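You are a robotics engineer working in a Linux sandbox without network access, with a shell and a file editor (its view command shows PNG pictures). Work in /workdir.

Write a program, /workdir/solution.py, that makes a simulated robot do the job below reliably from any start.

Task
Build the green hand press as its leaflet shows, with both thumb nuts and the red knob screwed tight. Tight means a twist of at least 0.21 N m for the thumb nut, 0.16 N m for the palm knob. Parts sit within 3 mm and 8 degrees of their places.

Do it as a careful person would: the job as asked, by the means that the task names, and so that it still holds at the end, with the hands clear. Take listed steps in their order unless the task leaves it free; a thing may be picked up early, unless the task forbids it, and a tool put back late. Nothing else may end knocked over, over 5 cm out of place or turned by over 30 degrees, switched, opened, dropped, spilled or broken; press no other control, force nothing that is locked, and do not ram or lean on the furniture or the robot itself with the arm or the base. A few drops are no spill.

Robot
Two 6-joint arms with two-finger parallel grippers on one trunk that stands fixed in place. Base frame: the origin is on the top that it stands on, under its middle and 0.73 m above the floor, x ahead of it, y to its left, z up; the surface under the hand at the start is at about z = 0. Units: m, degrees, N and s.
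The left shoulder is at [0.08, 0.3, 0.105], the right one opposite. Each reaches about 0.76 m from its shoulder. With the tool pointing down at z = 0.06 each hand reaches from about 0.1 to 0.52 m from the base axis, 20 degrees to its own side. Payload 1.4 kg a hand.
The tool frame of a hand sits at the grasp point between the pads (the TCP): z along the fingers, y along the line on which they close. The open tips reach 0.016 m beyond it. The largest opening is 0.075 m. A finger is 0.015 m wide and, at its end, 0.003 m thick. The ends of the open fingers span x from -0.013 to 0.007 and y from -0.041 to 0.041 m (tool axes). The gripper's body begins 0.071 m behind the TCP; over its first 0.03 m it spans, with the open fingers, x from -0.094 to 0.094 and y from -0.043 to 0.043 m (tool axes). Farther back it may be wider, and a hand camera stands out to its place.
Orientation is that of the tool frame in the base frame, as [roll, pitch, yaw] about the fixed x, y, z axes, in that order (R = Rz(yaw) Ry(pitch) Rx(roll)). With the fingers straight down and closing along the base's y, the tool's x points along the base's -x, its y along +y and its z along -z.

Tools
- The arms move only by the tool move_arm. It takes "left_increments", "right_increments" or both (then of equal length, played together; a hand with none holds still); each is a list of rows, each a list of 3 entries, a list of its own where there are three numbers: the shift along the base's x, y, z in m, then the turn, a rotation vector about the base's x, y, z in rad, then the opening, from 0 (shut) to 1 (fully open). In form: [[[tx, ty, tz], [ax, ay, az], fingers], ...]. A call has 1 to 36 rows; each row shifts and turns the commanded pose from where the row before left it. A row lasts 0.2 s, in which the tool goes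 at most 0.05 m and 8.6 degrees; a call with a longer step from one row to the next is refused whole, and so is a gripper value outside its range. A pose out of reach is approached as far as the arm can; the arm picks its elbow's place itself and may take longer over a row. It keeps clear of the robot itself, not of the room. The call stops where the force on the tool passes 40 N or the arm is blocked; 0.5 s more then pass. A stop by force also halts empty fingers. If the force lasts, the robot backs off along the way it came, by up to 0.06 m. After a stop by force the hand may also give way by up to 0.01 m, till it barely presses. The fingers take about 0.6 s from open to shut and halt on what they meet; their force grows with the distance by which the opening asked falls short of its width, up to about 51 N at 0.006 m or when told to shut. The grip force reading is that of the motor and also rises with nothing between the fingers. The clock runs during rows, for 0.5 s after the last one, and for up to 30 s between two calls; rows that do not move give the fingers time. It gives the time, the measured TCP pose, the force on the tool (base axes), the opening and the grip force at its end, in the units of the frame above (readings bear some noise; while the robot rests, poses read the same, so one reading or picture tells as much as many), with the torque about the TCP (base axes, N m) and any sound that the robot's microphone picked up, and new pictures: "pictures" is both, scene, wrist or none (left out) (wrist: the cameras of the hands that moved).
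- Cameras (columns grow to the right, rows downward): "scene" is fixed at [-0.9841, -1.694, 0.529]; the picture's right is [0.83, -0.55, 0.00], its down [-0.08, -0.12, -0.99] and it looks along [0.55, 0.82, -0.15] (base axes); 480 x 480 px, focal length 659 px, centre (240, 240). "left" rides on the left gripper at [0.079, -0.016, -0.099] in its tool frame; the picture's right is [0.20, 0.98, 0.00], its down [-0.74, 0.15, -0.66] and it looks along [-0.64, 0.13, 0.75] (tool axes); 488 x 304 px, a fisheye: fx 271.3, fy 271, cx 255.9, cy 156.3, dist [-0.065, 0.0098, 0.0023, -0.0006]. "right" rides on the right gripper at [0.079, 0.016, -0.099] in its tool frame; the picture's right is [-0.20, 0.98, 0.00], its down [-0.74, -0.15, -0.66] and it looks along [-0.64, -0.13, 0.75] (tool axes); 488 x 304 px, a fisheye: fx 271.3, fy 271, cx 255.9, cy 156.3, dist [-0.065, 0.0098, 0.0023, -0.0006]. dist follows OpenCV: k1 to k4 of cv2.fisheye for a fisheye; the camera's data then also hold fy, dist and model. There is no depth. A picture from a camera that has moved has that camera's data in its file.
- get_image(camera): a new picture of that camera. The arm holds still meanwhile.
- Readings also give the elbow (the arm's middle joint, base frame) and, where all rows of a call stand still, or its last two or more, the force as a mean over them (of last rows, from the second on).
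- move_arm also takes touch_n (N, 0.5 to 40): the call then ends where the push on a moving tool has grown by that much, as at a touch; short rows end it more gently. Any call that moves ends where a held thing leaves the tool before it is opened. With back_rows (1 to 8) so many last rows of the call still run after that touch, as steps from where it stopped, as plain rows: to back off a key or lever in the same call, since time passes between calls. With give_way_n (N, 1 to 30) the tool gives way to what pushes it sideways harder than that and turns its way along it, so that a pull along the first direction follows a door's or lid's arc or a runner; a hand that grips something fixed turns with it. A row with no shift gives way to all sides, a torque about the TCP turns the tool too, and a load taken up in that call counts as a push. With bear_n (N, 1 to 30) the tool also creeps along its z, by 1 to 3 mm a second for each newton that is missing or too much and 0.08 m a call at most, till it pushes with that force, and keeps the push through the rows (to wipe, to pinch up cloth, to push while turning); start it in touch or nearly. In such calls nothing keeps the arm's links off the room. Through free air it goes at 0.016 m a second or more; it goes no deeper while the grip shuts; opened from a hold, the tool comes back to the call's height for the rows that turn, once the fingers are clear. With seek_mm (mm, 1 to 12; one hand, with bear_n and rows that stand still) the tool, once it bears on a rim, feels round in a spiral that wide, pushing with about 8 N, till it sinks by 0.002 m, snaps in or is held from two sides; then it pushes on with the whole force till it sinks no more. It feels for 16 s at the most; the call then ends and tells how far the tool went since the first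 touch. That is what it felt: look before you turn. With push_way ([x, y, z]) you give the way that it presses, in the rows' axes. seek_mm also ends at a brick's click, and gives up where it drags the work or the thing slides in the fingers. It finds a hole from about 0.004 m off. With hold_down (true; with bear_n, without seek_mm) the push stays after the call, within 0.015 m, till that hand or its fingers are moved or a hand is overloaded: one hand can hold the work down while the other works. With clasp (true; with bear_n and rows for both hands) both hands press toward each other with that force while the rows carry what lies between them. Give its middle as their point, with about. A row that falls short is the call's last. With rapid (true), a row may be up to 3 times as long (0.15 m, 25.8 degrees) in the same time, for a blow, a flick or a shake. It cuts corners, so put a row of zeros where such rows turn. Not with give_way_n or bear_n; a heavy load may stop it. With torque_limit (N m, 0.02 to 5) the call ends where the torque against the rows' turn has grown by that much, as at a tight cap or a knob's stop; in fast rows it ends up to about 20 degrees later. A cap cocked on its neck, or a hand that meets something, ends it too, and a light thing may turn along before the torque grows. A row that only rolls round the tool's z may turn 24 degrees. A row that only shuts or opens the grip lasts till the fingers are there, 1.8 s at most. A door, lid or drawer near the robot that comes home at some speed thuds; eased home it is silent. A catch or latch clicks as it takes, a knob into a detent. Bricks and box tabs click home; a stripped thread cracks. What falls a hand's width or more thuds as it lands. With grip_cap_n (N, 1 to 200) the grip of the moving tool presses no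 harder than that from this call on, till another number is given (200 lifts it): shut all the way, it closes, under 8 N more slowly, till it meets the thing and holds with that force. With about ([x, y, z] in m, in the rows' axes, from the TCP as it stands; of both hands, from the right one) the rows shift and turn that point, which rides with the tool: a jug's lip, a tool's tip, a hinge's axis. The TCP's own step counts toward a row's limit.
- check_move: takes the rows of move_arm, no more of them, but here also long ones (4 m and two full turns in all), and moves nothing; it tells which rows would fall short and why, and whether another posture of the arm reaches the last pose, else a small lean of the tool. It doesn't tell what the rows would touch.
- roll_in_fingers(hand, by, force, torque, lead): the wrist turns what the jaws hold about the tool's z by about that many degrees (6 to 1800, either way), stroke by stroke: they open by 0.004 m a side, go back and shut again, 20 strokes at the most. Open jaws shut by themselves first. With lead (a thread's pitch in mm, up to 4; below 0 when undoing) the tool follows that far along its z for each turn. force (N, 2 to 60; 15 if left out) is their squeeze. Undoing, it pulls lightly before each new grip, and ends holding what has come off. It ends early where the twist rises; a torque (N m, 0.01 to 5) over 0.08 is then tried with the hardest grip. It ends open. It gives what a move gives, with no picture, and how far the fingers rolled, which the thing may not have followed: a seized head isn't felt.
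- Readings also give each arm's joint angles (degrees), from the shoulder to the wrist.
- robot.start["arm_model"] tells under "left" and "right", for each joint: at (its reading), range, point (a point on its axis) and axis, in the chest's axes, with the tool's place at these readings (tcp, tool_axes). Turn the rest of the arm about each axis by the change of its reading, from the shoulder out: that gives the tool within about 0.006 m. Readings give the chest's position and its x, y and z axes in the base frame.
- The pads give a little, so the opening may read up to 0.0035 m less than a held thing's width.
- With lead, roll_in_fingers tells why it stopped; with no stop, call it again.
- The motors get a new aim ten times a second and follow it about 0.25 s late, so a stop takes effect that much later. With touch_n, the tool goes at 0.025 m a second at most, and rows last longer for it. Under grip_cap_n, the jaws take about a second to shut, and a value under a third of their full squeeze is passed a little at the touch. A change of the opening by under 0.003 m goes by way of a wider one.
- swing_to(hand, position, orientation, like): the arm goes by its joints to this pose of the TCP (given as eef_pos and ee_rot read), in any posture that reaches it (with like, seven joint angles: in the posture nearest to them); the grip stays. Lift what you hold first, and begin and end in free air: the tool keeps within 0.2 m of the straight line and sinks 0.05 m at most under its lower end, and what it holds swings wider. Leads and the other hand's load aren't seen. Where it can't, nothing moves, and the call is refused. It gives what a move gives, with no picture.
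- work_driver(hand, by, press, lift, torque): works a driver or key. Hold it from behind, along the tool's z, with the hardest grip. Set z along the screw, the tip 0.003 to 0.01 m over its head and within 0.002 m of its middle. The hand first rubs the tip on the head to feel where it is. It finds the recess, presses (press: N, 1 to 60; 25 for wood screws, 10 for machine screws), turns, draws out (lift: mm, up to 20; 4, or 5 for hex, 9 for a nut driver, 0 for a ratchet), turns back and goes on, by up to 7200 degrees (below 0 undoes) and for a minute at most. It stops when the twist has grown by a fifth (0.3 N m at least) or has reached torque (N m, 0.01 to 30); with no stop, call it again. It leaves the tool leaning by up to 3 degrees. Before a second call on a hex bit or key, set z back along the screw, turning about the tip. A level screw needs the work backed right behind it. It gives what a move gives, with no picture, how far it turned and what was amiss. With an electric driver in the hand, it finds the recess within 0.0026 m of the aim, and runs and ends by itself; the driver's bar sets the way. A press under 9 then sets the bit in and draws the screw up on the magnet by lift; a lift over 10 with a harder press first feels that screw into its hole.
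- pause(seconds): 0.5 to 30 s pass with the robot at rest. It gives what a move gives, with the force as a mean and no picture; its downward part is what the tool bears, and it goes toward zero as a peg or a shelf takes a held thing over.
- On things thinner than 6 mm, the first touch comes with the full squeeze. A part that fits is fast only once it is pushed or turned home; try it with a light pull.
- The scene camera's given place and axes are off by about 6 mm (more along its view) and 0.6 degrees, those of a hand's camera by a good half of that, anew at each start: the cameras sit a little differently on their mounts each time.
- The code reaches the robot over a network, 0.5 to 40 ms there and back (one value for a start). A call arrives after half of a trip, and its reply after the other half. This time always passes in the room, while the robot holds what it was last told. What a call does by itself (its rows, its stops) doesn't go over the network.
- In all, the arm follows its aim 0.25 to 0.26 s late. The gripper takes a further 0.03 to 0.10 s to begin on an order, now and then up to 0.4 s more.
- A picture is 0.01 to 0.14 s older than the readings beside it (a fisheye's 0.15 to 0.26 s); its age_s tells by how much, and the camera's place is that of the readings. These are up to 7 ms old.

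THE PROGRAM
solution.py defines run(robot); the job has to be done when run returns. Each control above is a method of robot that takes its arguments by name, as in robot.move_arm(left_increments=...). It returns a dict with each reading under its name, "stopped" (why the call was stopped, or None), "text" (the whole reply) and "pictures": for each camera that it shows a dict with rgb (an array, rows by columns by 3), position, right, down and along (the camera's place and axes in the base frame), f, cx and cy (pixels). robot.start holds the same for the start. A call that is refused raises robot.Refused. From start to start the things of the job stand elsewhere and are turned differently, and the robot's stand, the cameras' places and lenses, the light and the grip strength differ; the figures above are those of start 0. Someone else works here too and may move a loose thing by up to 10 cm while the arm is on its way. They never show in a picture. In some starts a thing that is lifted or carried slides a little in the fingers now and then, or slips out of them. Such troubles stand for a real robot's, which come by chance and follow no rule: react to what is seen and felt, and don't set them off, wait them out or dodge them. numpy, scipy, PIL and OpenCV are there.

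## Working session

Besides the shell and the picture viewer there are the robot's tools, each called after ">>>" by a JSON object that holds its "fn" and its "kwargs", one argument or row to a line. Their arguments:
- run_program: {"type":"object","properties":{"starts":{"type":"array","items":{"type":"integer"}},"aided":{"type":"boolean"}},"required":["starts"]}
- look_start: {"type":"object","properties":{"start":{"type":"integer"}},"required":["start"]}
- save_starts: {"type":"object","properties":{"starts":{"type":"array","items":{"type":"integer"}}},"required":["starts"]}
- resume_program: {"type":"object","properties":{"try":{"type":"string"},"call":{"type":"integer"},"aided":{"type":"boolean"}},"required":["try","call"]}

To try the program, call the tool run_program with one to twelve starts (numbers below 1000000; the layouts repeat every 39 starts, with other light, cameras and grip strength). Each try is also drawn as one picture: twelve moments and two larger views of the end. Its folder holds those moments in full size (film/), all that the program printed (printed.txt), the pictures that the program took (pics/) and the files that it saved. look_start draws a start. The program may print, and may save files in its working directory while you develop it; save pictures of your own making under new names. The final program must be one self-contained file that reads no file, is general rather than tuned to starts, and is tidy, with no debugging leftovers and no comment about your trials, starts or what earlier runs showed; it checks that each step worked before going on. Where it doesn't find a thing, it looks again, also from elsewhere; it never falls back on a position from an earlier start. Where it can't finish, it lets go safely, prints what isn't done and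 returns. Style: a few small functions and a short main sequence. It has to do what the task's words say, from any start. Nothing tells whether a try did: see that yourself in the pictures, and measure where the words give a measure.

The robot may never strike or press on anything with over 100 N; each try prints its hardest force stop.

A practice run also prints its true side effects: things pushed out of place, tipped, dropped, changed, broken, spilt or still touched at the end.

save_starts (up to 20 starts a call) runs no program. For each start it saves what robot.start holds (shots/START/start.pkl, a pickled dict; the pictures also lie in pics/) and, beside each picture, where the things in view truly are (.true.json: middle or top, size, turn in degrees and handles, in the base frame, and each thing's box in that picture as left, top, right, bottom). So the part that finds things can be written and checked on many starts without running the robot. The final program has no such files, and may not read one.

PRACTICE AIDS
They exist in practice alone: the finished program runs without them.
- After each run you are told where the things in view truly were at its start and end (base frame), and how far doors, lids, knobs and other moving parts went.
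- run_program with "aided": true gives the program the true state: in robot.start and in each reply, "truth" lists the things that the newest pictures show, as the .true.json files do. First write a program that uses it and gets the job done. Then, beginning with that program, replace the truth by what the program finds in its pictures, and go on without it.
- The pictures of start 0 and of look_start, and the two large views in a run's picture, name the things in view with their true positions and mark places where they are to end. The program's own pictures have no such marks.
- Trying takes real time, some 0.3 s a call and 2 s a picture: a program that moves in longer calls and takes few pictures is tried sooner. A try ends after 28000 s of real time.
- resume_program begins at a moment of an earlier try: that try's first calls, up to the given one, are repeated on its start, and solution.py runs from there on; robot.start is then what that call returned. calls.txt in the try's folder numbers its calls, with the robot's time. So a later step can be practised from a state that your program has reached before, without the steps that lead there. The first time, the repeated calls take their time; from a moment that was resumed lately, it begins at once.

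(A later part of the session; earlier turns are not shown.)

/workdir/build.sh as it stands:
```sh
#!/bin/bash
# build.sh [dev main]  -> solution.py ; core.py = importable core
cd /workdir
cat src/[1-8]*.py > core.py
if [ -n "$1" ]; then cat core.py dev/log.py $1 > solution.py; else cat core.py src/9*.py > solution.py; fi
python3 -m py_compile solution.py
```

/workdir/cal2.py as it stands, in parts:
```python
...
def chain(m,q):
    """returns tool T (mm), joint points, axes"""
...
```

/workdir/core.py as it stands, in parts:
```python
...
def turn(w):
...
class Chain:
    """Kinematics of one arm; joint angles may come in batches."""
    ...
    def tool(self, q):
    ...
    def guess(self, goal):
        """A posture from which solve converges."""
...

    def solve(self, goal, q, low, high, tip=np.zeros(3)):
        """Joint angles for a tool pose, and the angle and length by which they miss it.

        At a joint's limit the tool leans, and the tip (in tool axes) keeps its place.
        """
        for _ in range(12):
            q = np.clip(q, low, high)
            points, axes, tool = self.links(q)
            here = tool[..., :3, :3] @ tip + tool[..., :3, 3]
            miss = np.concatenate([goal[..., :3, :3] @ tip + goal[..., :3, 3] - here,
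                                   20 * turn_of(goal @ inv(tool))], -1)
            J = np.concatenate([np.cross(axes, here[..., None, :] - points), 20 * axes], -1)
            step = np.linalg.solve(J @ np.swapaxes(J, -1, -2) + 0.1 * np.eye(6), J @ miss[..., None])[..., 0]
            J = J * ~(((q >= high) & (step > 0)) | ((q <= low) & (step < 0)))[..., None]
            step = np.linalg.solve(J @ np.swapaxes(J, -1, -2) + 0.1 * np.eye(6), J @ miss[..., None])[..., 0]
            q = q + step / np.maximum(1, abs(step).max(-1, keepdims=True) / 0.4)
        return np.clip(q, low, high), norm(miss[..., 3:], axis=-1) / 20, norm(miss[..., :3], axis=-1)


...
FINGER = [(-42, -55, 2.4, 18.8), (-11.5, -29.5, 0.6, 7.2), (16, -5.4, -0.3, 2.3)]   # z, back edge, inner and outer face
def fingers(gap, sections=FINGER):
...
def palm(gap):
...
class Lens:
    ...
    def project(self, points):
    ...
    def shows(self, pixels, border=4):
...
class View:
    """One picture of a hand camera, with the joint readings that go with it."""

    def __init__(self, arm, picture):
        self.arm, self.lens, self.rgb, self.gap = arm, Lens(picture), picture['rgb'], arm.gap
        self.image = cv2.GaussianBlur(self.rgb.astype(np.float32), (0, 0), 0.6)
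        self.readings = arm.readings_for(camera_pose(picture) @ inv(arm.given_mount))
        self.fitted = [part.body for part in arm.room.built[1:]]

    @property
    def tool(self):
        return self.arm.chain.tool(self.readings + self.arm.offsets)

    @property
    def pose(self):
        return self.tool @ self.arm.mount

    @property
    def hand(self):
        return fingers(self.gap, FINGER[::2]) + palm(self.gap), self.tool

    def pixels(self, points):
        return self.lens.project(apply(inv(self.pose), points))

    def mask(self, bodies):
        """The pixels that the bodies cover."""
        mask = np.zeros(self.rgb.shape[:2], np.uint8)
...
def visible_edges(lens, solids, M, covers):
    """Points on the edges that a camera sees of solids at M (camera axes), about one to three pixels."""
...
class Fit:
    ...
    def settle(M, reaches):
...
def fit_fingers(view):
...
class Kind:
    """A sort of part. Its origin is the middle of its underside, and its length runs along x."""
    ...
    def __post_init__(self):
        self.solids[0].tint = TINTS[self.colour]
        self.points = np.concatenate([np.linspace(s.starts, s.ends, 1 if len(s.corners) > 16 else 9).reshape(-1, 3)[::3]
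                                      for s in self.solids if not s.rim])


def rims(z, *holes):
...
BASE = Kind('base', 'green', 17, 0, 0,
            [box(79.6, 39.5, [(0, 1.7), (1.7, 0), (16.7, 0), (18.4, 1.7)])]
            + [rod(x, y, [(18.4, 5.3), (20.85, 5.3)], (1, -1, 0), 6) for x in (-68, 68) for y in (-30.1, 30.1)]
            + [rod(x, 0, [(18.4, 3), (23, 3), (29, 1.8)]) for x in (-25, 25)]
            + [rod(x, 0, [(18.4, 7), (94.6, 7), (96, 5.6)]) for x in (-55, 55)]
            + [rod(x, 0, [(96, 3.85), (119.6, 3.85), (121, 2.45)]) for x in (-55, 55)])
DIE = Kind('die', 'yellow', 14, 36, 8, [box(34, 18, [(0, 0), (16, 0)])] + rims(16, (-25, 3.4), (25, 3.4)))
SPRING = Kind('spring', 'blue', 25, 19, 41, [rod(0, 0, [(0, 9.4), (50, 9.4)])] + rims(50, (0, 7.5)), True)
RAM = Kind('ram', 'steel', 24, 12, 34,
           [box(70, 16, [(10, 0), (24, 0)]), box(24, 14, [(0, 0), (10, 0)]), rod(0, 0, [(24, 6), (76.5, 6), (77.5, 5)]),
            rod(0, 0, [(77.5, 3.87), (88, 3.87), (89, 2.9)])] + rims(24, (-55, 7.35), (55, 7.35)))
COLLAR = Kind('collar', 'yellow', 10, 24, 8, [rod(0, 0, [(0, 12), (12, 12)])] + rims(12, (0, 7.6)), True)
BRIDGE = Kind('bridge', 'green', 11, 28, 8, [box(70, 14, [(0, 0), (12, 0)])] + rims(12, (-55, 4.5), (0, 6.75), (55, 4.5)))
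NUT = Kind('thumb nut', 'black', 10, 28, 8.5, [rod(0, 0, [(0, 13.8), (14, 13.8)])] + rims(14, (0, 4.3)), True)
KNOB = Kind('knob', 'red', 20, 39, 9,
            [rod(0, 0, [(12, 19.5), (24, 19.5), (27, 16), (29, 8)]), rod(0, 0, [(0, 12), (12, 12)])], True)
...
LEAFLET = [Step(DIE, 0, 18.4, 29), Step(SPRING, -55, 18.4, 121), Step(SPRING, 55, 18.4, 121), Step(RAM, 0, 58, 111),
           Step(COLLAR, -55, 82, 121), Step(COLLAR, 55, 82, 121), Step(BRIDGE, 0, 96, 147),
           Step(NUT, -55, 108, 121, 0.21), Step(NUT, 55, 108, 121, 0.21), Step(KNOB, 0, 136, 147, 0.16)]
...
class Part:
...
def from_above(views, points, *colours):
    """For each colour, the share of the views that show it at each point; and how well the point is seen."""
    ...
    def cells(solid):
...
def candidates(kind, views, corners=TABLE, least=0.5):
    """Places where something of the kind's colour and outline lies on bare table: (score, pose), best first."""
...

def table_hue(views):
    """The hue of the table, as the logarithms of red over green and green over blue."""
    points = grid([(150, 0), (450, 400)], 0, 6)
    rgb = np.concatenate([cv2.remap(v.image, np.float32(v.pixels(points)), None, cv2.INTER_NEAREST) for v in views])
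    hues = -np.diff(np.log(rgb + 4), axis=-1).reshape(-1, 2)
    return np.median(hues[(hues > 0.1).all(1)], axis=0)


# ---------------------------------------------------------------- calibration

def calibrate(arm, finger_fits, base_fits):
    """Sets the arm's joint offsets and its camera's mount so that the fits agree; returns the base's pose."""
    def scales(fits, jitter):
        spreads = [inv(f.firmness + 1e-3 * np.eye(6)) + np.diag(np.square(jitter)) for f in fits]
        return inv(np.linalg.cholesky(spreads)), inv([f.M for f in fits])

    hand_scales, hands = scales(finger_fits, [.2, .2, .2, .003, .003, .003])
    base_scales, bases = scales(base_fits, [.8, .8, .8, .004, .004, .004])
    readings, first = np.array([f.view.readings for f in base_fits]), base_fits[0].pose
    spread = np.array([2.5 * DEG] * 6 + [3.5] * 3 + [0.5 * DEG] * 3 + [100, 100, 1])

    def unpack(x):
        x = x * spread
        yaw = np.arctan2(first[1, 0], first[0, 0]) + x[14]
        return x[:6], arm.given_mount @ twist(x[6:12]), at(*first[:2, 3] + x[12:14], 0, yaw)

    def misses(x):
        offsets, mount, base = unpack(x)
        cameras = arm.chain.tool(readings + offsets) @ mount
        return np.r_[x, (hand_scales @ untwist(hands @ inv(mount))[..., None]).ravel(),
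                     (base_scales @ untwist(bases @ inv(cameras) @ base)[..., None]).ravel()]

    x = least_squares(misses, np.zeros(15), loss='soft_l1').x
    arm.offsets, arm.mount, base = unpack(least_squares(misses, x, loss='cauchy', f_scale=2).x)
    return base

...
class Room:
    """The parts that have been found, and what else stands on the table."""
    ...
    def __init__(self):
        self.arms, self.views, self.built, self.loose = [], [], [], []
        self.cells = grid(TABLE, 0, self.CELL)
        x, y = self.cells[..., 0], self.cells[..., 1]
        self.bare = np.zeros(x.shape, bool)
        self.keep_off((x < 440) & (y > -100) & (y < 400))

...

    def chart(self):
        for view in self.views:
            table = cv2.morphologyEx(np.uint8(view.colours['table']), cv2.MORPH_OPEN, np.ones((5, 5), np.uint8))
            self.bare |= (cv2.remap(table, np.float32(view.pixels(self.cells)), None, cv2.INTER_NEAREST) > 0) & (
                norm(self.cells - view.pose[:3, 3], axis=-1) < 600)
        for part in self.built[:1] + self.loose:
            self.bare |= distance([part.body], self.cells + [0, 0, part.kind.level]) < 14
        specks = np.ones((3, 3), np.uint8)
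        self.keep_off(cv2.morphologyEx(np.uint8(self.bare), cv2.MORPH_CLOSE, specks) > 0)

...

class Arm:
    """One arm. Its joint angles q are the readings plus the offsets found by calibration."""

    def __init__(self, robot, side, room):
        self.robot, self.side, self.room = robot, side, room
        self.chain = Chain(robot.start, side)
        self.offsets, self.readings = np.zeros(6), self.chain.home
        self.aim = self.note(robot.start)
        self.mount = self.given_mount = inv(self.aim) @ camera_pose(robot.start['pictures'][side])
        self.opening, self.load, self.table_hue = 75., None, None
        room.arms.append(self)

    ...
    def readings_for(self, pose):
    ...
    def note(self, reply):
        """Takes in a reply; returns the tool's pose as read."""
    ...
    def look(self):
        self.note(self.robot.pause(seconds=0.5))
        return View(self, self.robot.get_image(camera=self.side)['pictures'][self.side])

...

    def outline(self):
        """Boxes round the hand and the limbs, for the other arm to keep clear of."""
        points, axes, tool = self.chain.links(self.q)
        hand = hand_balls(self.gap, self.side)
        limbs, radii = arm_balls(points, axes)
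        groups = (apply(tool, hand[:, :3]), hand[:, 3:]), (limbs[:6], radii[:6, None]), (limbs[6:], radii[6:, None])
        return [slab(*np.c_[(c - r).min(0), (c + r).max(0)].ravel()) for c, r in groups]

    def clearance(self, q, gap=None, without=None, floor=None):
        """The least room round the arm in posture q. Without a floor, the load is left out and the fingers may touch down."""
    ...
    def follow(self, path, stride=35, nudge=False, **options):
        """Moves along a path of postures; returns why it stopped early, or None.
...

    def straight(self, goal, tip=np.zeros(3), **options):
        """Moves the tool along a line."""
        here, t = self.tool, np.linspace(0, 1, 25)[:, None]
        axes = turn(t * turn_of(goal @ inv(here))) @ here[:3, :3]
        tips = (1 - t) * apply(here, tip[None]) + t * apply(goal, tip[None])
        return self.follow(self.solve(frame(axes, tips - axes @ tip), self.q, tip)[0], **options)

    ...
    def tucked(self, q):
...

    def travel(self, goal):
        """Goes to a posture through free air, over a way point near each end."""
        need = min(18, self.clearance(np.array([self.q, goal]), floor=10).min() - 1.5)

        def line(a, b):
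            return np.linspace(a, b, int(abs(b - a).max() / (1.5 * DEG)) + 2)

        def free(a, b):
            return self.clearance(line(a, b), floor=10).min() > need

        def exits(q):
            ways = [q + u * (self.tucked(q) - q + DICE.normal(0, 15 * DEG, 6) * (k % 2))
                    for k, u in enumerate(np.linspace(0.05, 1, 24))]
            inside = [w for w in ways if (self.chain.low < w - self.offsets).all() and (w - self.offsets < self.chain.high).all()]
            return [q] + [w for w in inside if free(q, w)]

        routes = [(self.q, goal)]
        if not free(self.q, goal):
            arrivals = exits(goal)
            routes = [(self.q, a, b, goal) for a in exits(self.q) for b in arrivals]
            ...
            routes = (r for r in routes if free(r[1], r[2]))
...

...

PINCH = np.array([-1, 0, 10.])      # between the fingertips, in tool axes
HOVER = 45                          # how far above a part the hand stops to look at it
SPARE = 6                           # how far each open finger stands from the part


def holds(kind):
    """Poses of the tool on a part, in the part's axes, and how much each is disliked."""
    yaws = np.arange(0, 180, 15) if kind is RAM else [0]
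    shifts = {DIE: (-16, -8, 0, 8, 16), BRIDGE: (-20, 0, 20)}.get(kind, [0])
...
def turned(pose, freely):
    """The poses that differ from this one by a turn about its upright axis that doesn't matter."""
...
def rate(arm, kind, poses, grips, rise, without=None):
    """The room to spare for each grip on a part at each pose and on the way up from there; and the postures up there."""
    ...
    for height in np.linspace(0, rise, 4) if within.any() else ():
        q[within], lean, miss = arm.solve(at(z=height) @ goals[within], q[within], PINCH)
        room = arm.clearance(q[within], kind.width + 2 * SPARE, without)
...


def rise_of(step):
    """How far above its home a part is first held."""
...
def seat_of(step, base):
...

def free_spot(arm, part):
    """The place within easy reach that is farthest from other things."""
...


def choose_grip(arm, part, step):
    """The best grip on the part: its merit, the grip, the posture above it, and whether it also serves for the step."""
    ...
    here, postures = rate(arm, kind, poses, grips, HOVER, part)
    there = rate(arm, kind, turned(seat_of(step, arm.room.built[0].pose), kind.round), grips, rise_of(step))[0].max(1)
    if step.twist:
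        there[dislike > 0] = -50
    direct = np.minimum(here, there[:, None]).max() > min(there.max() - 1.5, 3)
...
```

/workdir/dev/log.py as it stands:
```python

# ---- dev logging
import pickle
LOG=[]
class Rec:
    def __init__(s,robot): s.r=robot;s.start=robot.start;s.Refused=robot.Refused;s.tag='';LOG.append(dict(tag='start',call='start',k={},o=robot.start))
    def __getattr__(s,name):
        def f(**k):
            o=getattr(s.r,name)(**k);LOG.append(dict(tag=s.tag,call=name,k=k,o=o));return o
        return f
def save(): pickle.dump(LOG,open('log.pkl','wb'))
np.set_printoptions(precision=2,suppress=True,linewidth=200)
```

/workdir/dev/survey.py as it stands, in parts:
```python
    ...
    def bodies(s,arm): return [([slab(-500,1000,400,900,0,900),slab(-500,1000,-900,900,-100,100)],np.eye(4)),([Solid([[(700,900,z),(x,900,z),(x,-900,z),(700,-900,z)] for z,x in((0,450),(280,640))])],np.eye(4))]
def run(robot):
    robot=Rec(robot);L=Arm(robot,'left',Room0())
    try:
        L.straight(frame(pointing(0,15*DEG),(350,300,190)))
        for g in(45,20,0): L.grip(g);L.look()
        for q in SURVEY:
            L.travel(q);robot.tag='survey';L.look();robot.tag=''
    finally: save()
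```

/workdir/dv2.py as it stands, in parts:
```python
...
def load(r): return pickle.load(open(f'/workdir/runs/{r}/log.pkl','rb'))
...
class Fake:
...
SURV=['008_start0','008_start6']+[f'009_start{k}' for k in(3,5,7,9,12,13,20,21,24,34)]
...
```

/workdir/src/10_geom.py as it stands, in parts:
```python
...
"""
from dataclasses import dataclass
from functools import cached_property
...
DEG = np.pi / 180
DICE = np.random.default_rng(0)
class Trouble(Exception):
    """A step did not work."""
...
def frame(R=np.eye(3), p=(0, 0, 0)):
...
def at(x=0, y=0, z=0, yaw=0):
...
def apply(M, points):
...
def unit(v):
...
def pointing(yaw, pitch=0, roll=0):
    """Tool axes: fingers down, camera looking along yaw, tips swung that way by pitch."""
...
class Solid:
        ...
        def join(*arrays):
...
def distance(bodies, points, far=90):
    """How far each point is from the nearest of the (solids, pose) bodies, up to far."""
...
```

View /workdir/tmp/a.png

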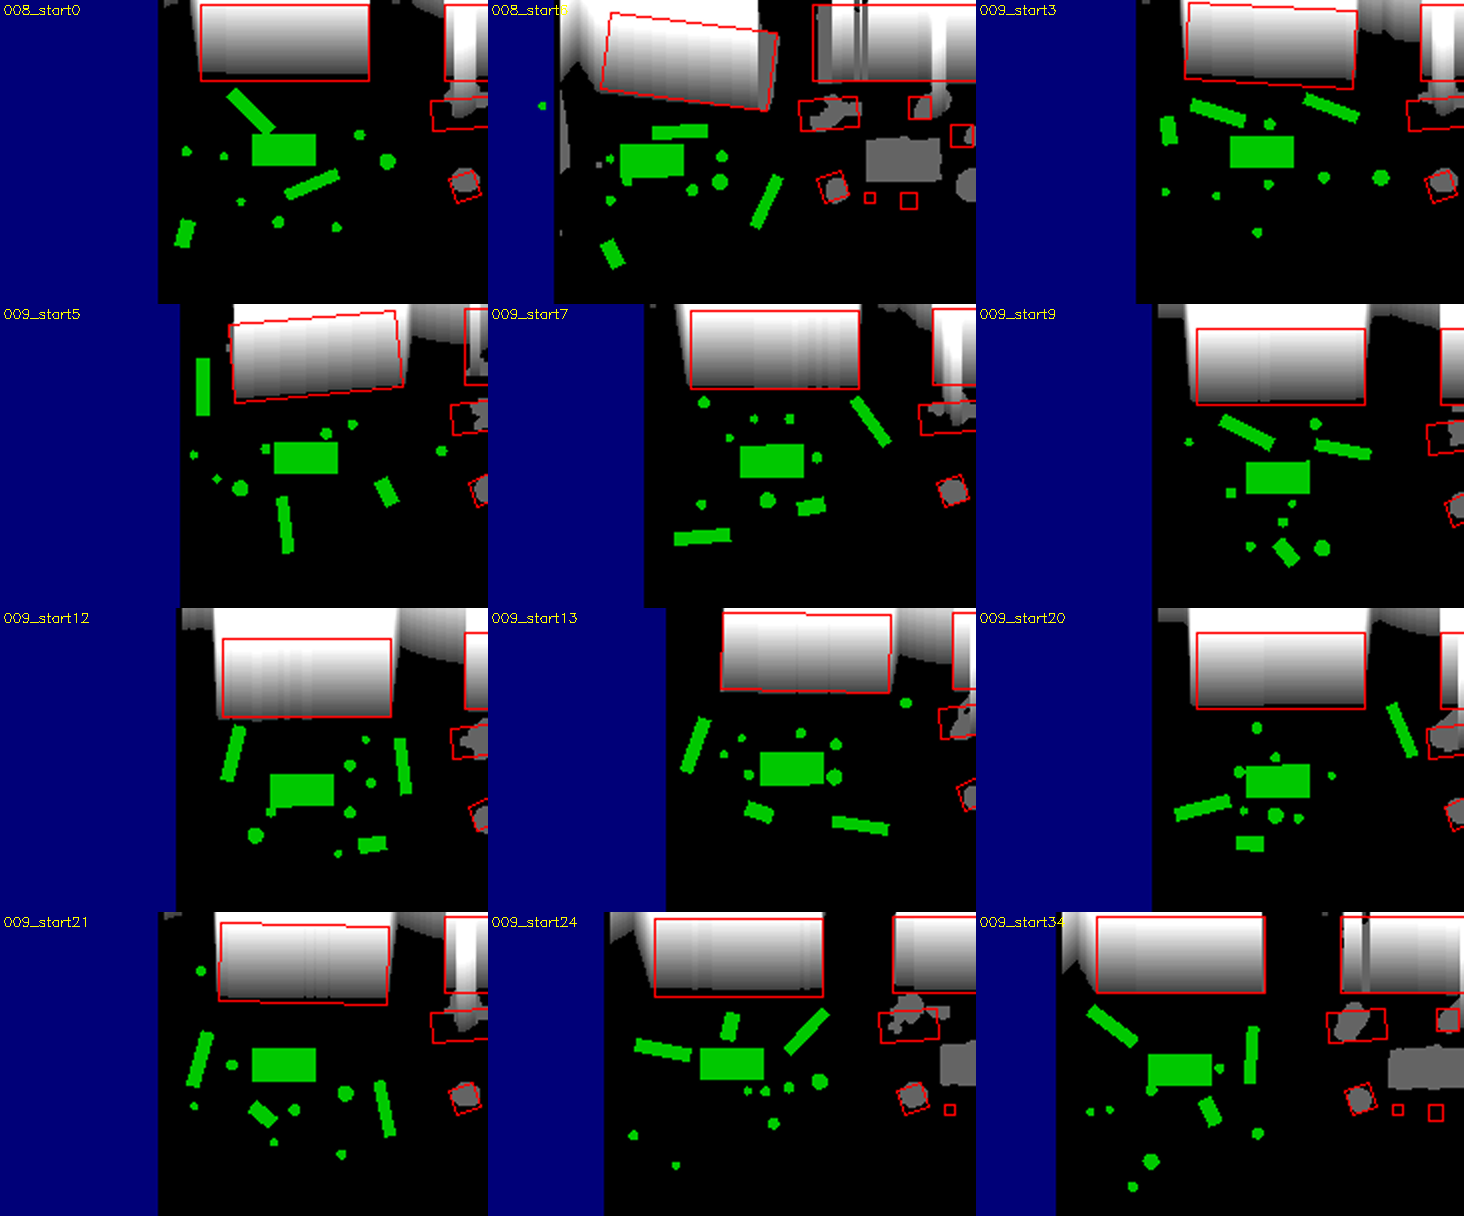

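```bash
cd /workdir; export OMP_NUM_THREADS=1; python3 - <<'E'
s=open('src/40_parts.py').read()
s=s.replace("DIE = Kind('die', 'yellow', 14, 36, 8,","DIE = Kind('die', 'yellow', 14, 36, 10.5,")
s=s.replace("""                                      for s in self.solids if not s.rim])
""","""                                      for s in self.solids if not s.rim])
        self.hover = self.points[:, 2].max() - self.pinch + 38      # how far over its grip the hand stops to look
""")
s=s.replace('''def calibrate(arm, finger_fits, base_fits):
    """Sets the arm's joint offsets and its camera's mount so that the fits agree; returns the base's pose."""''','''def calibrate(arm, finger_fits, base_fits, first, doubt):
    """Sets the arm's joint offsets and its camera's mount so that the fits agree.

    Returns the base's pose, which was first taken to be as given, to within doubt.
    """''')
s=s.replace("readings, first = np.array([f.view.readings for f in base_fits]), base_fits[0].pose","readings = np.array([f.view.readings for f in base_fits])").replace("[100, 100, 1])","[doubt, doubt, doubt / 200])")
open('src/40_parts.py','w').write(s)

s=open('src/45_room.py').read()
s=s.replace("        self.cells = grid","        self.floor = 120    # the hands stay over this height till the parts are known\n        self.cells = grid")
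open('src/45_room.py','w').write(s)

s=open('src/50_arm.py').read()
a=s.index("    def travel(")
s=s[:a]+'''    def settle(self, goal, tip=PINCH, **options):
        """Moves the tool along a line, and then makes up for the lag of its joints."""
        for _ in range(5):
            stop = self.straight(goal, tip, nudge=True, **options)
            if stop or norm(apply(self.tool, tip[None]) - apply(goal, tip[None])) < 0.35:
                return stop

    def route(self, goal, widening):
        """Postures that lead to the goal through free air. The room asked for widens away from tight ends."""
        ends = np.array([self.q, goal])
        tight = self.clearance(ends, floor=self.room.floor) - 1.5

        def free(a, b):
            path = joint_line(a, b)
            need = (tight + widening * abs(path[:, None] - ends).max(-1) / DEG).min(1).clip(max=18)
            return (self.clearance(path, floor=self.room.floor) > need).all()

        def exits(q):
            ways = [q + u * (self.tucked(q) - q + DICE.normal(0, 15 * DEG, 6) * (k % 2))
                    for k, u in enumerate(np.linspace(0.05, 1, 24))]
            return [q] + [w for w in np.clip(ways, *self.limits) if free(q, w)]

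        if free(*ends):
            return ends
        routes = [(self.q, a, b, goal) for a, b in product(exits(self.q), exits(goal))]
        routes.sort(key=lambda r: norm(np.diff(r, axis=0) * [1, 1, 1, .6, .5, .3], axis=1).sum())
        return next((r for r in routes[::max(1, len(routes) // 80)] if free(r[1], r[2])), None)

    def travel(self, goal):
        route = next((r for r in (self.route(goal, w) for w in (0.7, 0.2, 0)) if r is not None), None)
        if route is None:
            raise Trouble('there is no free way for the arm')
        for a, b in zip(route, route[1:]):
            stop = abs(b - a).max() > 1e-6 and self.follow(joint_line(a, b))
            if stop:
                raise Trouble(f'the arm was stopped on its way: {stop}')


'''
s=s.replace('''

class Arm:''','''PINCH = np.array([-1, 0, 10.])                       # between the fingertips, in tool axes


def joint_line(a, b):
    return np.linspace(a, b, int(abs(b - a).max() / (1.5 * DEG)) + 2)


class Arm:''')
a=s.index("    def solve(");b=s.index("    def outline")
s=s[:a]+'''    @property
    def limits(self):
        spare = np.array([3, 3, 6, 0.3, 5, 2]) * DEG
        return self.chain.low + self.offsets + spare, self.chain.high + self.offsets - spare

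    def solve(self, goal, q=None, tip=PINCH):
        q = self.chain.guess(goal) if q is None else np.broadcast_to(q, goal.shape[:-2] + (6,))
        return self.chain.solve(goal, q, *self.limits, tip)

'''+s[b:]
s=s.replace("def straight(self, goal, tip=np.zeros(3)","def straight(self, goal, tip=PINCH")
open('src/50_arm.py','w').write(s)

s=open('src/60_plan.py').read()
s=s.replace('''PINCH = np.array([-1, 0, 10.])      # between the fingertips, in tool axes
HOVER = 45                          # how far above a part the hand stops to look at it
SPARE = 6                           # how far each open finger stands from the part
''','''SPARE = 6       # how far each open finger stands from the part
''').replace("HOVER","kind.hover").replace("q[within], PINCH)","q[within])")
s=s.replace('''    there = rate(arm, kind, turned(seat_of(step, arm.room.built[0].pose), kind.round), grips, rise_of(step))[0].max(1)
''','''    there = rate_seat(arm, step, grips)[0].max(1)
''')
s=s.replace('''def free_spot(''','''def rate_seat(arm, step, grips):
    seats = turned(seat_of(step, arm.room.built[0].pose) @ at(z=4), step.kind.round)
    return rate(arm, step.kind, seats, grips, rise_of(step) - 4)


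def free_spot(''')
s=s.replace("there[dislike > 0] = -50","there[dislike > 0] = -50")
open('src/60_plan.py','w').write(s)

open('src/70_look.py','w').write('''# ---------------------------------------------------------------- looking round

def lookout(arm, points, need, swing=(-112, 112), near=260):
    """Takes a picture from where the camera sees most of the points; near is as close as is of use."""
    low, high = np.array([(-80, -28, 45, 30, 30, swing[0]), (80, 55, 118, 84, 150, swing[1])]) * DEG
    q = DICE.uniform(low, high, (2500, 6)).clip(*arm.limits)
    q = q[abs(arm.chain.tool(q)[:, 2, 3] - 260) < 110]
    q = q[arm.clearance(q, floor=110) > 30]
    lens, cameras = arm.view.lens, arm.chain.tool(q) @ arm.mount
    pixels = lens.project(apply(inv(cameras), points))
    hand = cv2.dilate(arm.view.mask([(palm(arm.gap) + fingers(arm.gap, FINGER[::2]), arm.view.tool)]), np.ones((25, 25)))
    shown = lens.shows(pixels, 15) & (cv2.remap(hand, np.float32(pixels), None, cv2.INTER_NEAREST) == 0)
    rays = cameras[:, None, :3, 3] - points
    gain = (shown * (near / norm(rays, axis=-1).clip(near)) ** 2 * unit(rays)[..., 2] ** 2 * need).sum(1)
    for best in np.argsort(-gain)[:4]:
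        with suppress(Trouble):
            arm.travel(q[best])
            return arm.look()
    raise Trouble('the camera could not be brought to look')


def scan(arm, views, count):
    """Adds pictures of those parts of the table that the views show least well."""
    room = arm.room
    edge = distance_transform_edt(~(room.free & (room.cells[..., 1] < room.wall))) * room.CELL
    points = room.cells[::6, ::6][edge[::6, ::6] < 70]
    points = points[(points[:, 0] > 20) & (points[:, 1] > -240)]
    for _ in range(count):
        seen = from_above(views, points[None], 'table')[1][0] if views else 0
        views.append(lookout(arm, points, np.exp(-2.5 * seen) + np.zeros(len(points))))


def wake(arm):
    """Raises the hand and finds its fingers in the camera's picture."""
    here = arm.tool
    arm.straight(frame(pointing(0, 22 * DEG), here[:3, 3] + [-10, 0, 65]))
    fits = []
    for opening in (75, 55, 38):
        arm.grip(opening)
        fits.append(fit_fingers(arm.look()))
    arm.grip(0)
    arm.mount = inv(max(fits, key=lambda f: f.quality).M)
    return [f for f in fits if f.quality > 0.5] or fits


def fit_base(view, near, reach):
    """Finds the base in one picture, to within reach of a pose."""
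    for _, pose in candidates(BASE, [view], near[:2, 3] + [[-110 - reach], [110 + reach]], 0.4)[:1]:
        pose = pose @ at(yaw=np.pi * (pose[:3, 0] @ near[:3, 0] < 0))
        found = max((fit(view, BASE.solids, p, [15, 15, 15, .06, .06, .06], [view.hand], 5) for p in (pose, near)),
                    key=lambda f: f.quality)
        if found.quality > 0.5 and found.size > 100:
            return found


def get_bearings(arm, views):
    """Finds the base, and calibrates the arm by looking at it from several sides."""
    room, finger_fits, base_fits = arm.room, wake(arm), []
    known = bool(room.built)
    for _ in range(4):
        if room.built:
            break
        scan(arm, views, 3 if views else 5)
        room.built = [Part(BASE, pose) for _, pose in candidates(BASE, views, least=0.6)[:1]]
    if not room.built:
        raise Trouble('the base was not found')
    base = room.built[0]
    for swing in [(-112, -55), (-30, 30), (55, 112), (-75, -15), (15, 75), (-112, 112), (-112, 112)]:
        views.append(lookout(arm, apply(base.pose, BASE.points[::4]), 1, swing, 220))
        base_fits += filter(None, [fit_base(views[-1], base.pose, 40)])
        if base_fits:
            pose = calibrate(arm, finger_fits, base_fits, base.pose, 3 if known else 100)
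            base.pose = base.pose if known else pose
        if len(base_fits) == 5:
            return
    if len(base_fits) < 3:
        raise Trouble('the base could not be measured')


def find_parts(arm, views, steps):
    """Looks over the table till the parts for these steps are found, or all of it has been seen several times."""
    room = arm.room
    for _ in range(7):
        room.loose = []
        for kind in (RAM, BRIDGE, DIE, KNOB, COLLAR, NUT, SPRING):
            others = [part.body for part in room.built + room.loose]
            poses = [pose for _, pose in candidates(kind, views) if distance(others, pose[:3, 3] + [0, 0, 11]) > 5]
            room.loose += [Part(kind, pose) for pose in poses[:sum(step.kind is kind for step in steps)]]
        room.chart(views)
        if len(room.loose) == len(steps):
            break
        scan(arm, views, 2)
    room.floor = 15


''')

s=open('src/45_room.py').read()
s=s.replace("    def chart(self):\n        for view in self.views:","    def chart(self, views):\n        for view in views:").replace("self.arms, self.views, self.built, self.loose = [], [], [], []","self.arms, self.built, self.loose = [], [], []")
open('src/45_room.py','w').write(s)
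s=open('src/50_arm.py').read()
s=s.replace('''        return View(self, self.robot.get_image(camera=self.side)['pictures'][self.side])''','''        self.view = View(self, self.robot.get_image(camera=self.side)['pictures'][self.side])
        return self.view''').replace("self.opening, self.load, self.table_hue = 75., None, None\n","self.opening, self.load = 75., None\n        self.view = View(self, robot.start['pictures'][side])\n        self.table_hue = table_hue([self.view])\n")
open('src/50_arm.py','w').write(s)
s=open('src/10_geom.py').read()
s=s.replace("from dataclasses","from contextlib import suppress\nfrom dataclasses")
open('src/10_geom.py','w').write(s)

open('src/80_work.py','w').write('''# ---------------------------------------------------------------- picking up and putting down

def nearest_turn(pose, like, freely):
    """The pose, turned about its upright axis in a way that doesn't matter, as near as can be to another."""
    x, y, _ = pose[:3, :3].T @ like[:3, 0]
    return pose @ at(yaw=np.arctan2(y, x) if freely else np.pi * (x < 0))


def locate(view, part, reach):
    """The pose of a loose part by one picture, if it lies within reach of where it was seen."""
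    kind, room = part.kind, view.arm.room
    others = [other.body for other in room.built + room.loose if other is not part]
    size = reach + norm(kind.points[:, :2], axis=1).max() + 20
    poses = [pose for _, pose in candidates(kind, [view], part.pose[:2, 3] + [[-size], [size]], 0.45)
             if distance(others, pose[:3, 3] + [0, 0, 11]) > 5 and norm((pose - part.pose)[:2, 3]) < reach]
    for pose in sorted(poses, key=lambda p: norm((p - part.pose)[:2, 3])):
        spread = [6, 6, 1.5, .008, .008, .001 if kind.round else .08]
        found = fit(view, kind.solids, nearest_turn(pose, part.pose, kind.round), spread, [view.hand] + others)
        if found.quality > 0.3:
            return found.pose


def pick(arm, part, grip, above):
    kind = part.kind
    arm.grip(kind.width + 2 * SPARE)
    arm.travel(above)
    for _ in range(3):
        pose = locate(arm.look(), part, 30)
        if pose is None:
            raise Trouble(f'the {kind.name} is not where it was seen')
        part.pose, goal = pose, pose @ grip
        if norm((apply(arm.tool, PINCH[None]) - apply(goal, PINCH[None]))[0, :2]) < 8:
            break
        arm.settle(at(z=kind.hover) @ goal)
    arm.straight(at(z=kind.hover - 20) @ goal)
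    arm.settle(at(z=kind.hover - 28) @ goal)
    stop = arm.settle(goal, touch_n=10)
    if stop:
        arm.straight(at(z=kind.hover) @ goal)
        raise Trouble(f'the hand did not get down to the {kind.name}: {stop}')
    held = inv(arm.tool) @ part.pose
    arm.grip(0)
    if not kind.width - 5 < arm.gap < kind.width + 2:
        arm.grip(kind.width + 2 * SPARE)
        arm.straight(at(z=kind.hover) @ goal)
        raise Trouble(f'the fingers did not close on the {kind.name}')
    held[1, 3] -= apply(held, np.array([[0, 0, kind.pinch]]))[0, 1]
    arm.load = Part(kind, held)
    arm.room.loose.remove(part)
    arm.straight(at(z=kind.hover) @ goal)


def let_go(arm, rise):
    """Opens the fingers and lifts them clear; returns the part as it was left."""
    part, arm.load = Part(arm.load.kind, arm.tool @ arm.load.pose), None
    arm.grip(part.kind.width + 2 * SPARE)
    arm.straight(at(z=rise) @ arm.tool, nudge=True)
    return part


def put_down(arm):
    """Sets what the hand holds on a free spot of the table."""
    kind, grips = arm.load.kind, inv(arm.load.pose)[None]
    spots = turned(free_spot(arm, None), True)
    spare, postures = rate(arm, kind, spots, grips, kind.hover)
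    best = (spare[0] - 3 * abs(postures[0, :, 5])).argmax()
    arm.travel(postures[0, best])
    arm.straight(at(z=-4) @ spots[best] @ grips[0], touch_n=6)
    arm.room.loose.append(let_go(arm, kind.hover))


def fetch(arm, step):
    """Picks up a part for the step, in a grip that serves to fit it."""
    for _ in range(3):
        options = [(*choose_grip(arm, part, step), part) for part in arm.room.loose if part.kind is step.kind]
        if not options:
            raise Trouble(f'no {step.kind.name} was found')
        merit, grip, above, direct, part = max(options, key=lambda o: o[0] + 20 * o[3])
        if merit < -3:
            raise Trouble(f'the {step.kind.name} is out of reach')
        pick(arm, part, grip, above)
        if direct:
            return
        put_down(arm)
    raise Trouble(f'no good grip on the {step.kind.name}')


# ---------------------------------------------------------------- fitting a part to the press

def sight(arm, step):
    """Measures the held part and the press in one picture; returns the part's home."""
    view, load, (base, *fitted) = arm.look(), arm.load, arm.room.built
    spread = [2, 0.5, 2, .01, .02, .001] if load.kind.round else [2, 2, 2, .03, .03, .03]
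    held = fit(view, load.kind.solids, view.tool @ load.pose, spread, [view.hand] + [p.body for p in arm.room.built])
    covers = [view.hand, (load.kind.solids, held.pose)] + [p.body for p in fitted]
    press = fit(view, BASE.solids, base.pose, [4, 4, 3, .008, .008, .01], covers)
    load.pose = inv(view.tool) @ held.pose
    return nearest_turn(seat_of(step, press.pose), held.pose, load.kind.round)


def line_up(arm, step):
    """Brings the held part to just over its pins; returns its home."""
    spare, postures = rate_seat(arm, step, inv(arm.load.pose)[None])
    arm.travel(postures[0, (spare[0] - 2 * abs(postures[0, :, 5])).argmax()])
    entry = step.entry - step.z
    for height in (entry + 8, entry + 4, entry + 3, entry + 2.5, entry + 2):
        home, tip = sight(arm, step), arm.load.pose[:3, 3]
        off = inv(home) @ arm.tool @ arm.load.pose
        if norm(off[:2, 3]) < 0.6 and off[2, 3] < entry + 5:
            break
        if off[2, 3] > entry + 20:
            arm.settle(home @ at(z=off[2, 3] - 4) @ inv(arm.load.pose), tip)
        arm.settle(home @ at(z=height) @ inv(arm.load.pose), tip, touch_n=10)
    return home


def height_over(arm, home):
    return (inv(home) @ arm.tool @ arm.load.pose)[2, 3]


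def slide_on(arm, step):
    home = line_up(arm, step)
    end = 4 if step.kind is DIE else -1
    arm.straight(home @ at(z=end) @ inv(arm.load.pose), arm.load.pose[:3, 3], nudge=True, touch_n=12, stride=10)
    if height_over(arm, home) > end + 5:
        raise Trouble(f'the {step.kind.name} did not go on')
    let_go(arm, rise_of(step) + 10)
    arm.room.built.append(Part(step.kind, seat_of(step, arm.room.built[0].pose)))


''')
open('dev/log.py','w').write('''
# ---- dev logging
import pickle,io,base64,time,traceback
LOG=[];FITS=[]
np.set_printoptions(precision=2,suppress=True,linewidth=200)
def sh(M): return np.r_[M[:3,3],Rotation.from_matrix(M[:3,:3]).as_euler('xyz',degrees=True)]
def say(*a): print(f'[{len(LOG)-1}]',*a,file=TXT)
TXT=open('dev.txt','w',buffering=1)
class Rec:
    def __init__(s,robot): s.r=robot;s.start=robot.start;s.Refused=robot.Refused;s.tag='';LOG.append(dict(tag='start',call='start',k={},o=robot.start))
    def __getattr__(s,name):
        def f(**k):
            o=getattr(s.r,name)(**k);LOG.append(dict(tag=s.tag,call=name,k=k,o=o))
            if o.get('stopped'): say('   stopped:',name,o['stopped'][:150])
            snd=[l for l in o.get('text','').split('\\n') if 'sound' in l or 'hear' in l]
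            if snd: say('   ',snd)
            return o
        return f
KINDS=[BASE,DIE,SPRING,RAM,COLLAR,BRIDGE,NUT,KNOB]
_fit=fit
def fit(view,solids,pose,spread,covers=(),tries=3):
    f=_fit(view,solids,pose,spread,covers,tries);k=[k for k in KINDS if k.solids is solids]
    if k:
        say('  fit',k[0].name,f'q{f.quality:.2f} n{f.size:.0f}','moved',sh(inv(pose)@f.pose))
        e=visible_edges(view.lens,solids,f.M,[(o,inv(view.pose)@N,1.5) for o,N in covers])
        FITS.append((max(i for i,l in enumerate(LOG) if l['call'] in('get_image','start')),k[0].name,f.quality,view.lens.project(apply(f.M,e[0]))))
    return f
def traced(name,show=lambda r,*a:''):
    g=globals()[name]
    def f(*a,**k):
        say(name,*[x.kind.name for x in a if hasattr(x,'kind')])
        r=g(*a,**k);t=show(r,*a)
        if t: say(' ->',name,t)
        return r
    globals()[name]=f
def pitch_of(g): return round(np.arctan2(-g[2,0],-g[2,2])/DEG)
class P(pickle.Pickler):
    def persistent_id(s,o):
        if isinstance(o,Rec): return 'robot'
        if isinstance(o,Kind): return 'K'+o.name
        if isinstance(o,View): return 'none'
        if isinstance(o,np.ndarray) and o.size>100000: return 'none'
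        if isinstance(o,type) and o.__name__ in('Arm','Room','Part','Chain'): return 'C'+o.__name__
def checkpoint(room,name):
    st=dict(built=[(p.kind.name,p.pose) for p in room.built],loose=[(p.kind.name,p.pose) for p in room.loose],bare=np.packbits(room.bare),floor=room.floor,
      arms=[dict(side=a.side,chain=a.chain.__dict__,load=a.load and (a.load.kind.name,a.load.pose),**{k:getattr(a,k) for k in('offsets','readings','aim','mount','given_mount','opening','table_hue','gap')}) for a in room.arms])
    pickle.dump(st,open(f'state_{name}_{len(LOG)-1}.pkl','wb'))
def restore(robot,st):
    K={k.name:k for k in KINDS};room=Room();room.floor=st['floor']
    room.built,room.loose=[[Part(K[n],p) for n,p in st[k]] for k in('built','loose')]
    room.bare=np.unpackbits(st['bare'])[:room.bare.size].reshape(room.bare.shape)>0;room.chart([])
    for d in st['arms']:
        a=Arm.__new__(Arm);a.__dict__.update(d);a.chain=Chain.__new__(Chain);a.chain.__dict__.update(d['chain']);a.robot,a.room=robot,room
        a.load=d['load'] and Part(K[d['load'][0]],d['load'][1]);room.arms.append(a)
    return room
def save():
    pickle.dump(LOG,open('log.pkl','wb'));pickle.dump(FITS,open('fits.pkl','wb'))
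traced('choose_grip',lambda r,arm,part,step:f'{part.pose[:2,3]} merit {r[0]:.1f} pitch {pitch_of(r[1])} at {r[1][:3,3]} q {r[2]/DEG} direct {r[3]}')
traced('calibrate',lambda r,arm,ff,bf,*a:f'{arm.offsets/DEG} {sh(r)}\\n{np.array([sh(inv(r)@f.pose) for f in bf])}' if len(bf)>3 else '')
traced('find_parts',lambda r,arm,*a:f'wall {arm.room.wall} '+' '.join(f'{p.kind.name}{p.pose[:2,3]}' for p in arm.room.loose))
traced('sight',lambda r,arm,step:f'off {sh(inv(r)@arm.tool@arm.load.pose)-[0,0,step.entry-step.z,0,0,0]} in hand {sh(arm.load.pose)} gap {arm.gap:.1f} F {arm.force}')
traced('height_over',lambda r,arm,home:f'{sh(inv(home)@arm.tool@arm.load.pose)} F {arm.force}')
for n in('pick','put_down','let_go','lookout'): traced(n)
''')
open('dev/m1.py','w').write('''
def run(robot):
    robot=Rec(robot);room=Room();left,right=Arm(robot,'left',room),Arm(robot,'right',room)
    try:
        right.follow(joint_line(right.q,right.tucked(right.q)))
        views=[];get_bearings(left,views);find_parts(left,views,LEAFLET);checkpoint(room,0)
        for i,step in enumerate(LEAFLET[:7]):
            fetch(left,step);slide_on(left,step);checkpoint(room,i+1)
    except Exception: traceback.print_exc()
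    finally: save();print(time.process_time())
''')
E
./build.sh dev/m1.py; python3 - <<'E'
from dv2 import *
from core import *
for r in SURV:
    L=load(r);arm,V=views(L);print(r,arm.table_hue,table_hue(V[4:]), np.round(arm.chain.tool(arm.tucked(arm.chain.home))[:3,3]))
E
```

```text
008_start0 [0.2  0.32] [0.19 0.31] [271. 297. 233.]
008_start6 [0.2  0.29] [0.19 0.28] [271. 297. 233.]
009_start3 [0.19 0.3 ] [0.18 0.28] [271. 297. 233.]
009_start5 [0.19 0.3 ] [0.18 0.28] [271. 297. 233.]
009_start7 [0.2  0.31] [0.2 0.3] [271. 297. 233.]
009_start9 [0.23 0.37] [0.23 0.36] [271. 297. 233.]
009_start12 [0.24 0.35] [0.23 0.33] [271. 297. 233.]
009_start13 [0.23 0.33] [0.22 0.32] [271. 297. 233.]
009_start20 [0.23 0.34] [0.22 0.33] [271. 297. 233.]
009_start21 [0.21 0.34] [0.21 0.33] [271. 297. 233.]
009_start24 [0.18 0.24] [0.17 0.22] [271. 297. 233.]
009_start34 [0.19 0.29] [0.18 0.27] [271. 297. 233.]
```

```bash
cd /workdir; export OMP_NUM_THREADS=1; python3 - <<'E'
s=open('src/40_parts.py').read()
a=s.index("def table_hue");b=s.index("# ---------------------------------------------------------------- calibration")
s=s[:a]+'''def table_hue(view):
    """The logarithms of red over green and green over blue, for the table that fills the top of the view."""
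    hues = -np.diff(np.log(view.image[:120] + 4)).reshape(-1, 2)
    return np.median(hues[(hues > 0.12).all(1)], axis=0)


'''+s[b:]
open('src/40_parts.py','w').write(s)
s=open('src/50_arm.py').read()
s=s.replace("table_hue([self.view])","table_hue(self.view)")
open('src/50_arm.py','w').write(s)
E
./build.sh dev/m1.py; python3 - <<'E'
from dv2 import *
from core import *
C=pickle.load(open('tmp/cals.pkl','rb'))
for r in SURV:
    L=load(r);arm,V=views(L);print(r,arm.table_hue-C[r][3],Arm(arm.robot,'right',arm.room).table_hue)
E
```

```text
008_start0 [0.01 0.02] [0.15 0.28]
008_start6 [0.   0.02] [0.17 0.26]
009_start3 [0.01 0.02] [0.21 0.31]
009_start5 [0.01 0.02] [0.2  0.31]
009_start7 [0.   0.01] [0.21 0.34]
009_start9 [0.   0.01] [0.2  0.36]
009_start12 [0.   0.01] [0.2 0.3]
009_start13 [0. 0.] [0.28 0.37]
009_start20 [0.   0.01] [0.18 0.29]
009_start21 [0.   0.01] [0.16 0.32]
009_start24 [0.01 0.02] [0.13 0.19]
009_start34 [0.01 0.02] [0.17 0.23]
```

>>> {"fn": "run_program", "kwargs": {
  "starts": [0]
}}

```text
start 0: the program ran to its end; ended at 30 s after 20 calls; force stops 0; side effects: none; picture: runs/010_start0/film.png
truly, at the start (base frame, m): brass die middle [0.153, 0.435, 0.008], turned 164.0 degrees; press ram middle [0.458, 0.271, 0.045], turned -135.0 degrees; press bridge middle [0.276, 0.117, 0.006], turned 113.0 degrees; return spring middle [0.346, 0.337, 0.025], turned -163.0 degrees; stop collar middle [0.358, 0.431, 0.006], turned -30.0 degrees; return spring middle [0.234, 0.295, 0.025], turned -34.0 degrees; stop collar middle [0.169, 0.057, 0.006], turned -99.0 degrees; thumb nut middle [0.4, -0.001, 0.007], turned 97.0 degrees; thumb nut middle [0.182, 0.202, 0.007], turned 47.0 degrees; palm knob middle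 [0.334, -0.071, 0.015], turned 162.0 degrees; separator drum middle [0.455, -0.254, 0.031], turned -86.0 degrees; orange rotor middle [0.273, -0.262, 0.013], turned -70.0 degrees; rotor nut middle [0.243, -0.357, 0.007], turned 90.0 degrees; catch cup middle [0.468, -0.482, 0.028], turned 90.0 degrees; hand press leaflet middle [0.632, 0.188, 0.133], turned -90.0 degrees; gate rest middle [0.238, -0.452, 0.007], turned 0.0 degrees
truly, at the end (base frame, m): brass die middle [0.153, 0.435, 0.008], turned 164.0 degrees; press ram middle [0.458, 0.271, 0.045], turned -135.0 degrees; press bridge middle [0.276, 0.117, 0.006], turned 113.0 degrees; return spring middle [0.346, 0.337, 0.025], turned -163.0 degrees; stop collar middle [0.358, 0.431, 0.006], turned -30.0 degrees; return spring middle [0.234, 0.295, 0.025], turned -34.0 degrees; stop collar middle [0.169, 0.057, 0.006], turned -99.0 degrees; thumb nut middle [0.4, -0.001, 0.007], turned 97.0 degrees; thumb nut middle [0.182, 0.202, 0.007], turned 47.0 degrees; palm knob middle [0.334, -0.071, 0.015], turned 162.0 degrees; orange rotor middle [0.273, -0.262, 0.013], turned -70.0 degrees; rotor nut middle [0.243, -0.357, 0.007], turned 90.0 degrees; gate rest middle [0.238, -0.452, 0.007], turned 0.0 degrees; separator drum middle [0.455, -0.254, 0.031], turned -86.0 degrees; catch cup middle [0.468, -0.482, 0.028], turned 90.0 degrees; feed hopper middle [0.398, -0.587, 0.023], turned 90.0 degrees
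Traceback (most recent call last):
  File "solution.py", line 1130, in run
    views=[];get_bearings(left,views);find_parts(left,views,LEAFLET);checkpoint(room,0)
             ~~~~~~~~~~~~^^^^^^^^^^^^
  File "solution.py", line 899, in get_bearings
    scan(arm, views, 3 if views else 5)
    ~~~~^^^^^^^^^^^^^^^^^^^^^^^^^^^^^^^
  File "solution.py", line 866, in scan
    views.append(lookout(arm, points, np.exp(-2.5 * seen) + np.zeros(len(points))))
                 ~~~~~~~^^^^^^^^^^^^^^^^^^^^^^^^^^^^^^^^^^^^^^^^^^^^^^^^^^^^^^^^^^
  File "solution.py", line 1093, in f
    r=g(*a,**k);t=show(r,*a)
  File "solution.py", line 853, in lookout
    arm.travel(q[best])
    ~~~~~~~~~~^^^^^^^^^
  File "solution.py", line 756, in travel
    stop = abs(b - a).max() > 1e-6 and self.follow(joint_line(a, b))
                                       ~~~~~~~~~~~^^^^^^^^^^^^^^^^^^
  File "solution.py", line 694, in follow
    stop = self.send(shifts[i:i + 36], turns[i:i + 36], **options)
  File "solution.py", line 700, in send
    reply = self.robot.move_arm(**{self.side + '_increments': rows}, pictures='none', **options)
  File "solution.py", line 1074, in f
    o=getattr(s.r,name)(**k);LOG.append(dict(tag=s.tag,call=name,k=k,o=o))
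Refused: row 1 steps farther than a row can; nothing moved
5.17497224
```

```bash
cd /workdir; export OMP_NUM_THREADS=1; cat runs/010_start0/dev.txt; cat > a.py <<'E'
from dv2 import *
from core import *
L=load('010_start0');arm=Arm(Fake(L),'left',Room());aim=arm.aim
for i,e in enumerate(L):
    if 'left_increments' in e['k']:
        for s,w,g in e['k']['left_increments']: aim=frame(turn(np.array(w))@aim[:3,:3],aim[:3,3]+np.array(s)*1000)
    if 'left_eef_pos' in e['o']:
        p=arm.note(e['o']);print(i,e['call'],len(e['k'].get('left_increments',[])),e['o']['clock'],arm.readings/DEG,(arm.readings-arm.readings_for(aim))/DEG,[k for k in e['o'] if not k.startswith(('left_','right_','chest')) and k not in('clock','text','pictures','stopped')])
E
python3 a.py
```

```text
[12] lookout
[15] lookout
[19] lookout
0 start 0 0.0 [-0.28 24.84 73.06 81.7  89.41  0.78] [ 0. -0. -0.  0. -0. -0.] ['arm_model']
1 move_arm 0 2.3 [-0.31 24.84 73.06 81.7  89.41  0.81] [-0.03  0.   -0.   -0.    0.    0.03] ["right joints allow a turn about the tool's z of"]
2 move_arm 4 3.6 [-0.82  4.09 84.51 70.51 89.8   0.77] [-0.08  0.44 -0.54  1.19 -0.48  0.08] ["left joints allow a turn about the tool's z of"]
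3 move_arm 2 4.6 [-0.77  4.15 84.4  70.16 89.78  0.71] [-0.02  0.5  -0.65  0.84 -0.5   0.03] ["left joints allow a turn about the tool's z of"]
4 pause 0 5.6 [-0.77  4.13 84.42 70.16 89.78  0.71] [-0.02  0.48 -0.62  0.84 -0.5   0.03] []
6 move_arm 2 7.1 [-0.75  3.76 84.8  69.75 89.78  0.7 ] [-0.01  0.11 -0.25  0.43 -0.5   0.01] ["left joints allow a turn about the tool's z of"]
7 pause 0 8.1 [-0.7   3.76 84.8  69.75 89.8   0.74] [ 0.04  0.11 -0.24  0.43 -0.48  0.06] []
9 move_arm 2 9.9 [-0.65  3.66 84.93 69.62 89.78  0.69] [ 0.1   0.01 -0.12  0.3  -0.5   0.01] ["left joints allow a turn about the tool's z of"]
10 pause 0 10.9 [-0.65  3.64 84.95 69.62 89.78  0.69] [ 0.09 -0.01 -0.1   0.3  -0.5   0.01] []
12 move_arm 2 12.4 [-0.81  3.58 85.05 69.57 89.8   0.75] [-0.07 -0.07  0.01  0.25 -0.48  0.06] ["left joints allow a turn about the tool's z of"]
13 move_arm 24 17.9 [ -68.81    9.22   90.5    73.11  122.1  -101.91] [-0.21 -0.27 -0.04 -0.24 -1.04  1.24] ["left joints allow a turn about the tool's z of"]
14 pause 0 18.9 [ -68.84    9.31   90.38   73.31  122.33 -102.48] [-0.24 -0.18 -0.17 -0.04 -0.81  0.68] []
16 move_arm 28 25.5 [-104.22    4.93  131.92   93.73  175.09 -123.73] [1.18 0.38 0.78 0.   1.84 0.  ] ["left joints allow a turn about the tool's z of"]
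17 move_arm 3 26.6 [-111.67    6.33  133.46   93.73  172.76 -123.73] [ 0.16 -0.37  1.28  0.    0.25  0.  ] ["left joints allow a turn about the tool's z of"]
18 pause 0 27.6 [-111.75    6.44  132.78   93.73  172.58 -123.73] [ 0.08 -0.26  0.6   0.    0.06  0.  ] []
```

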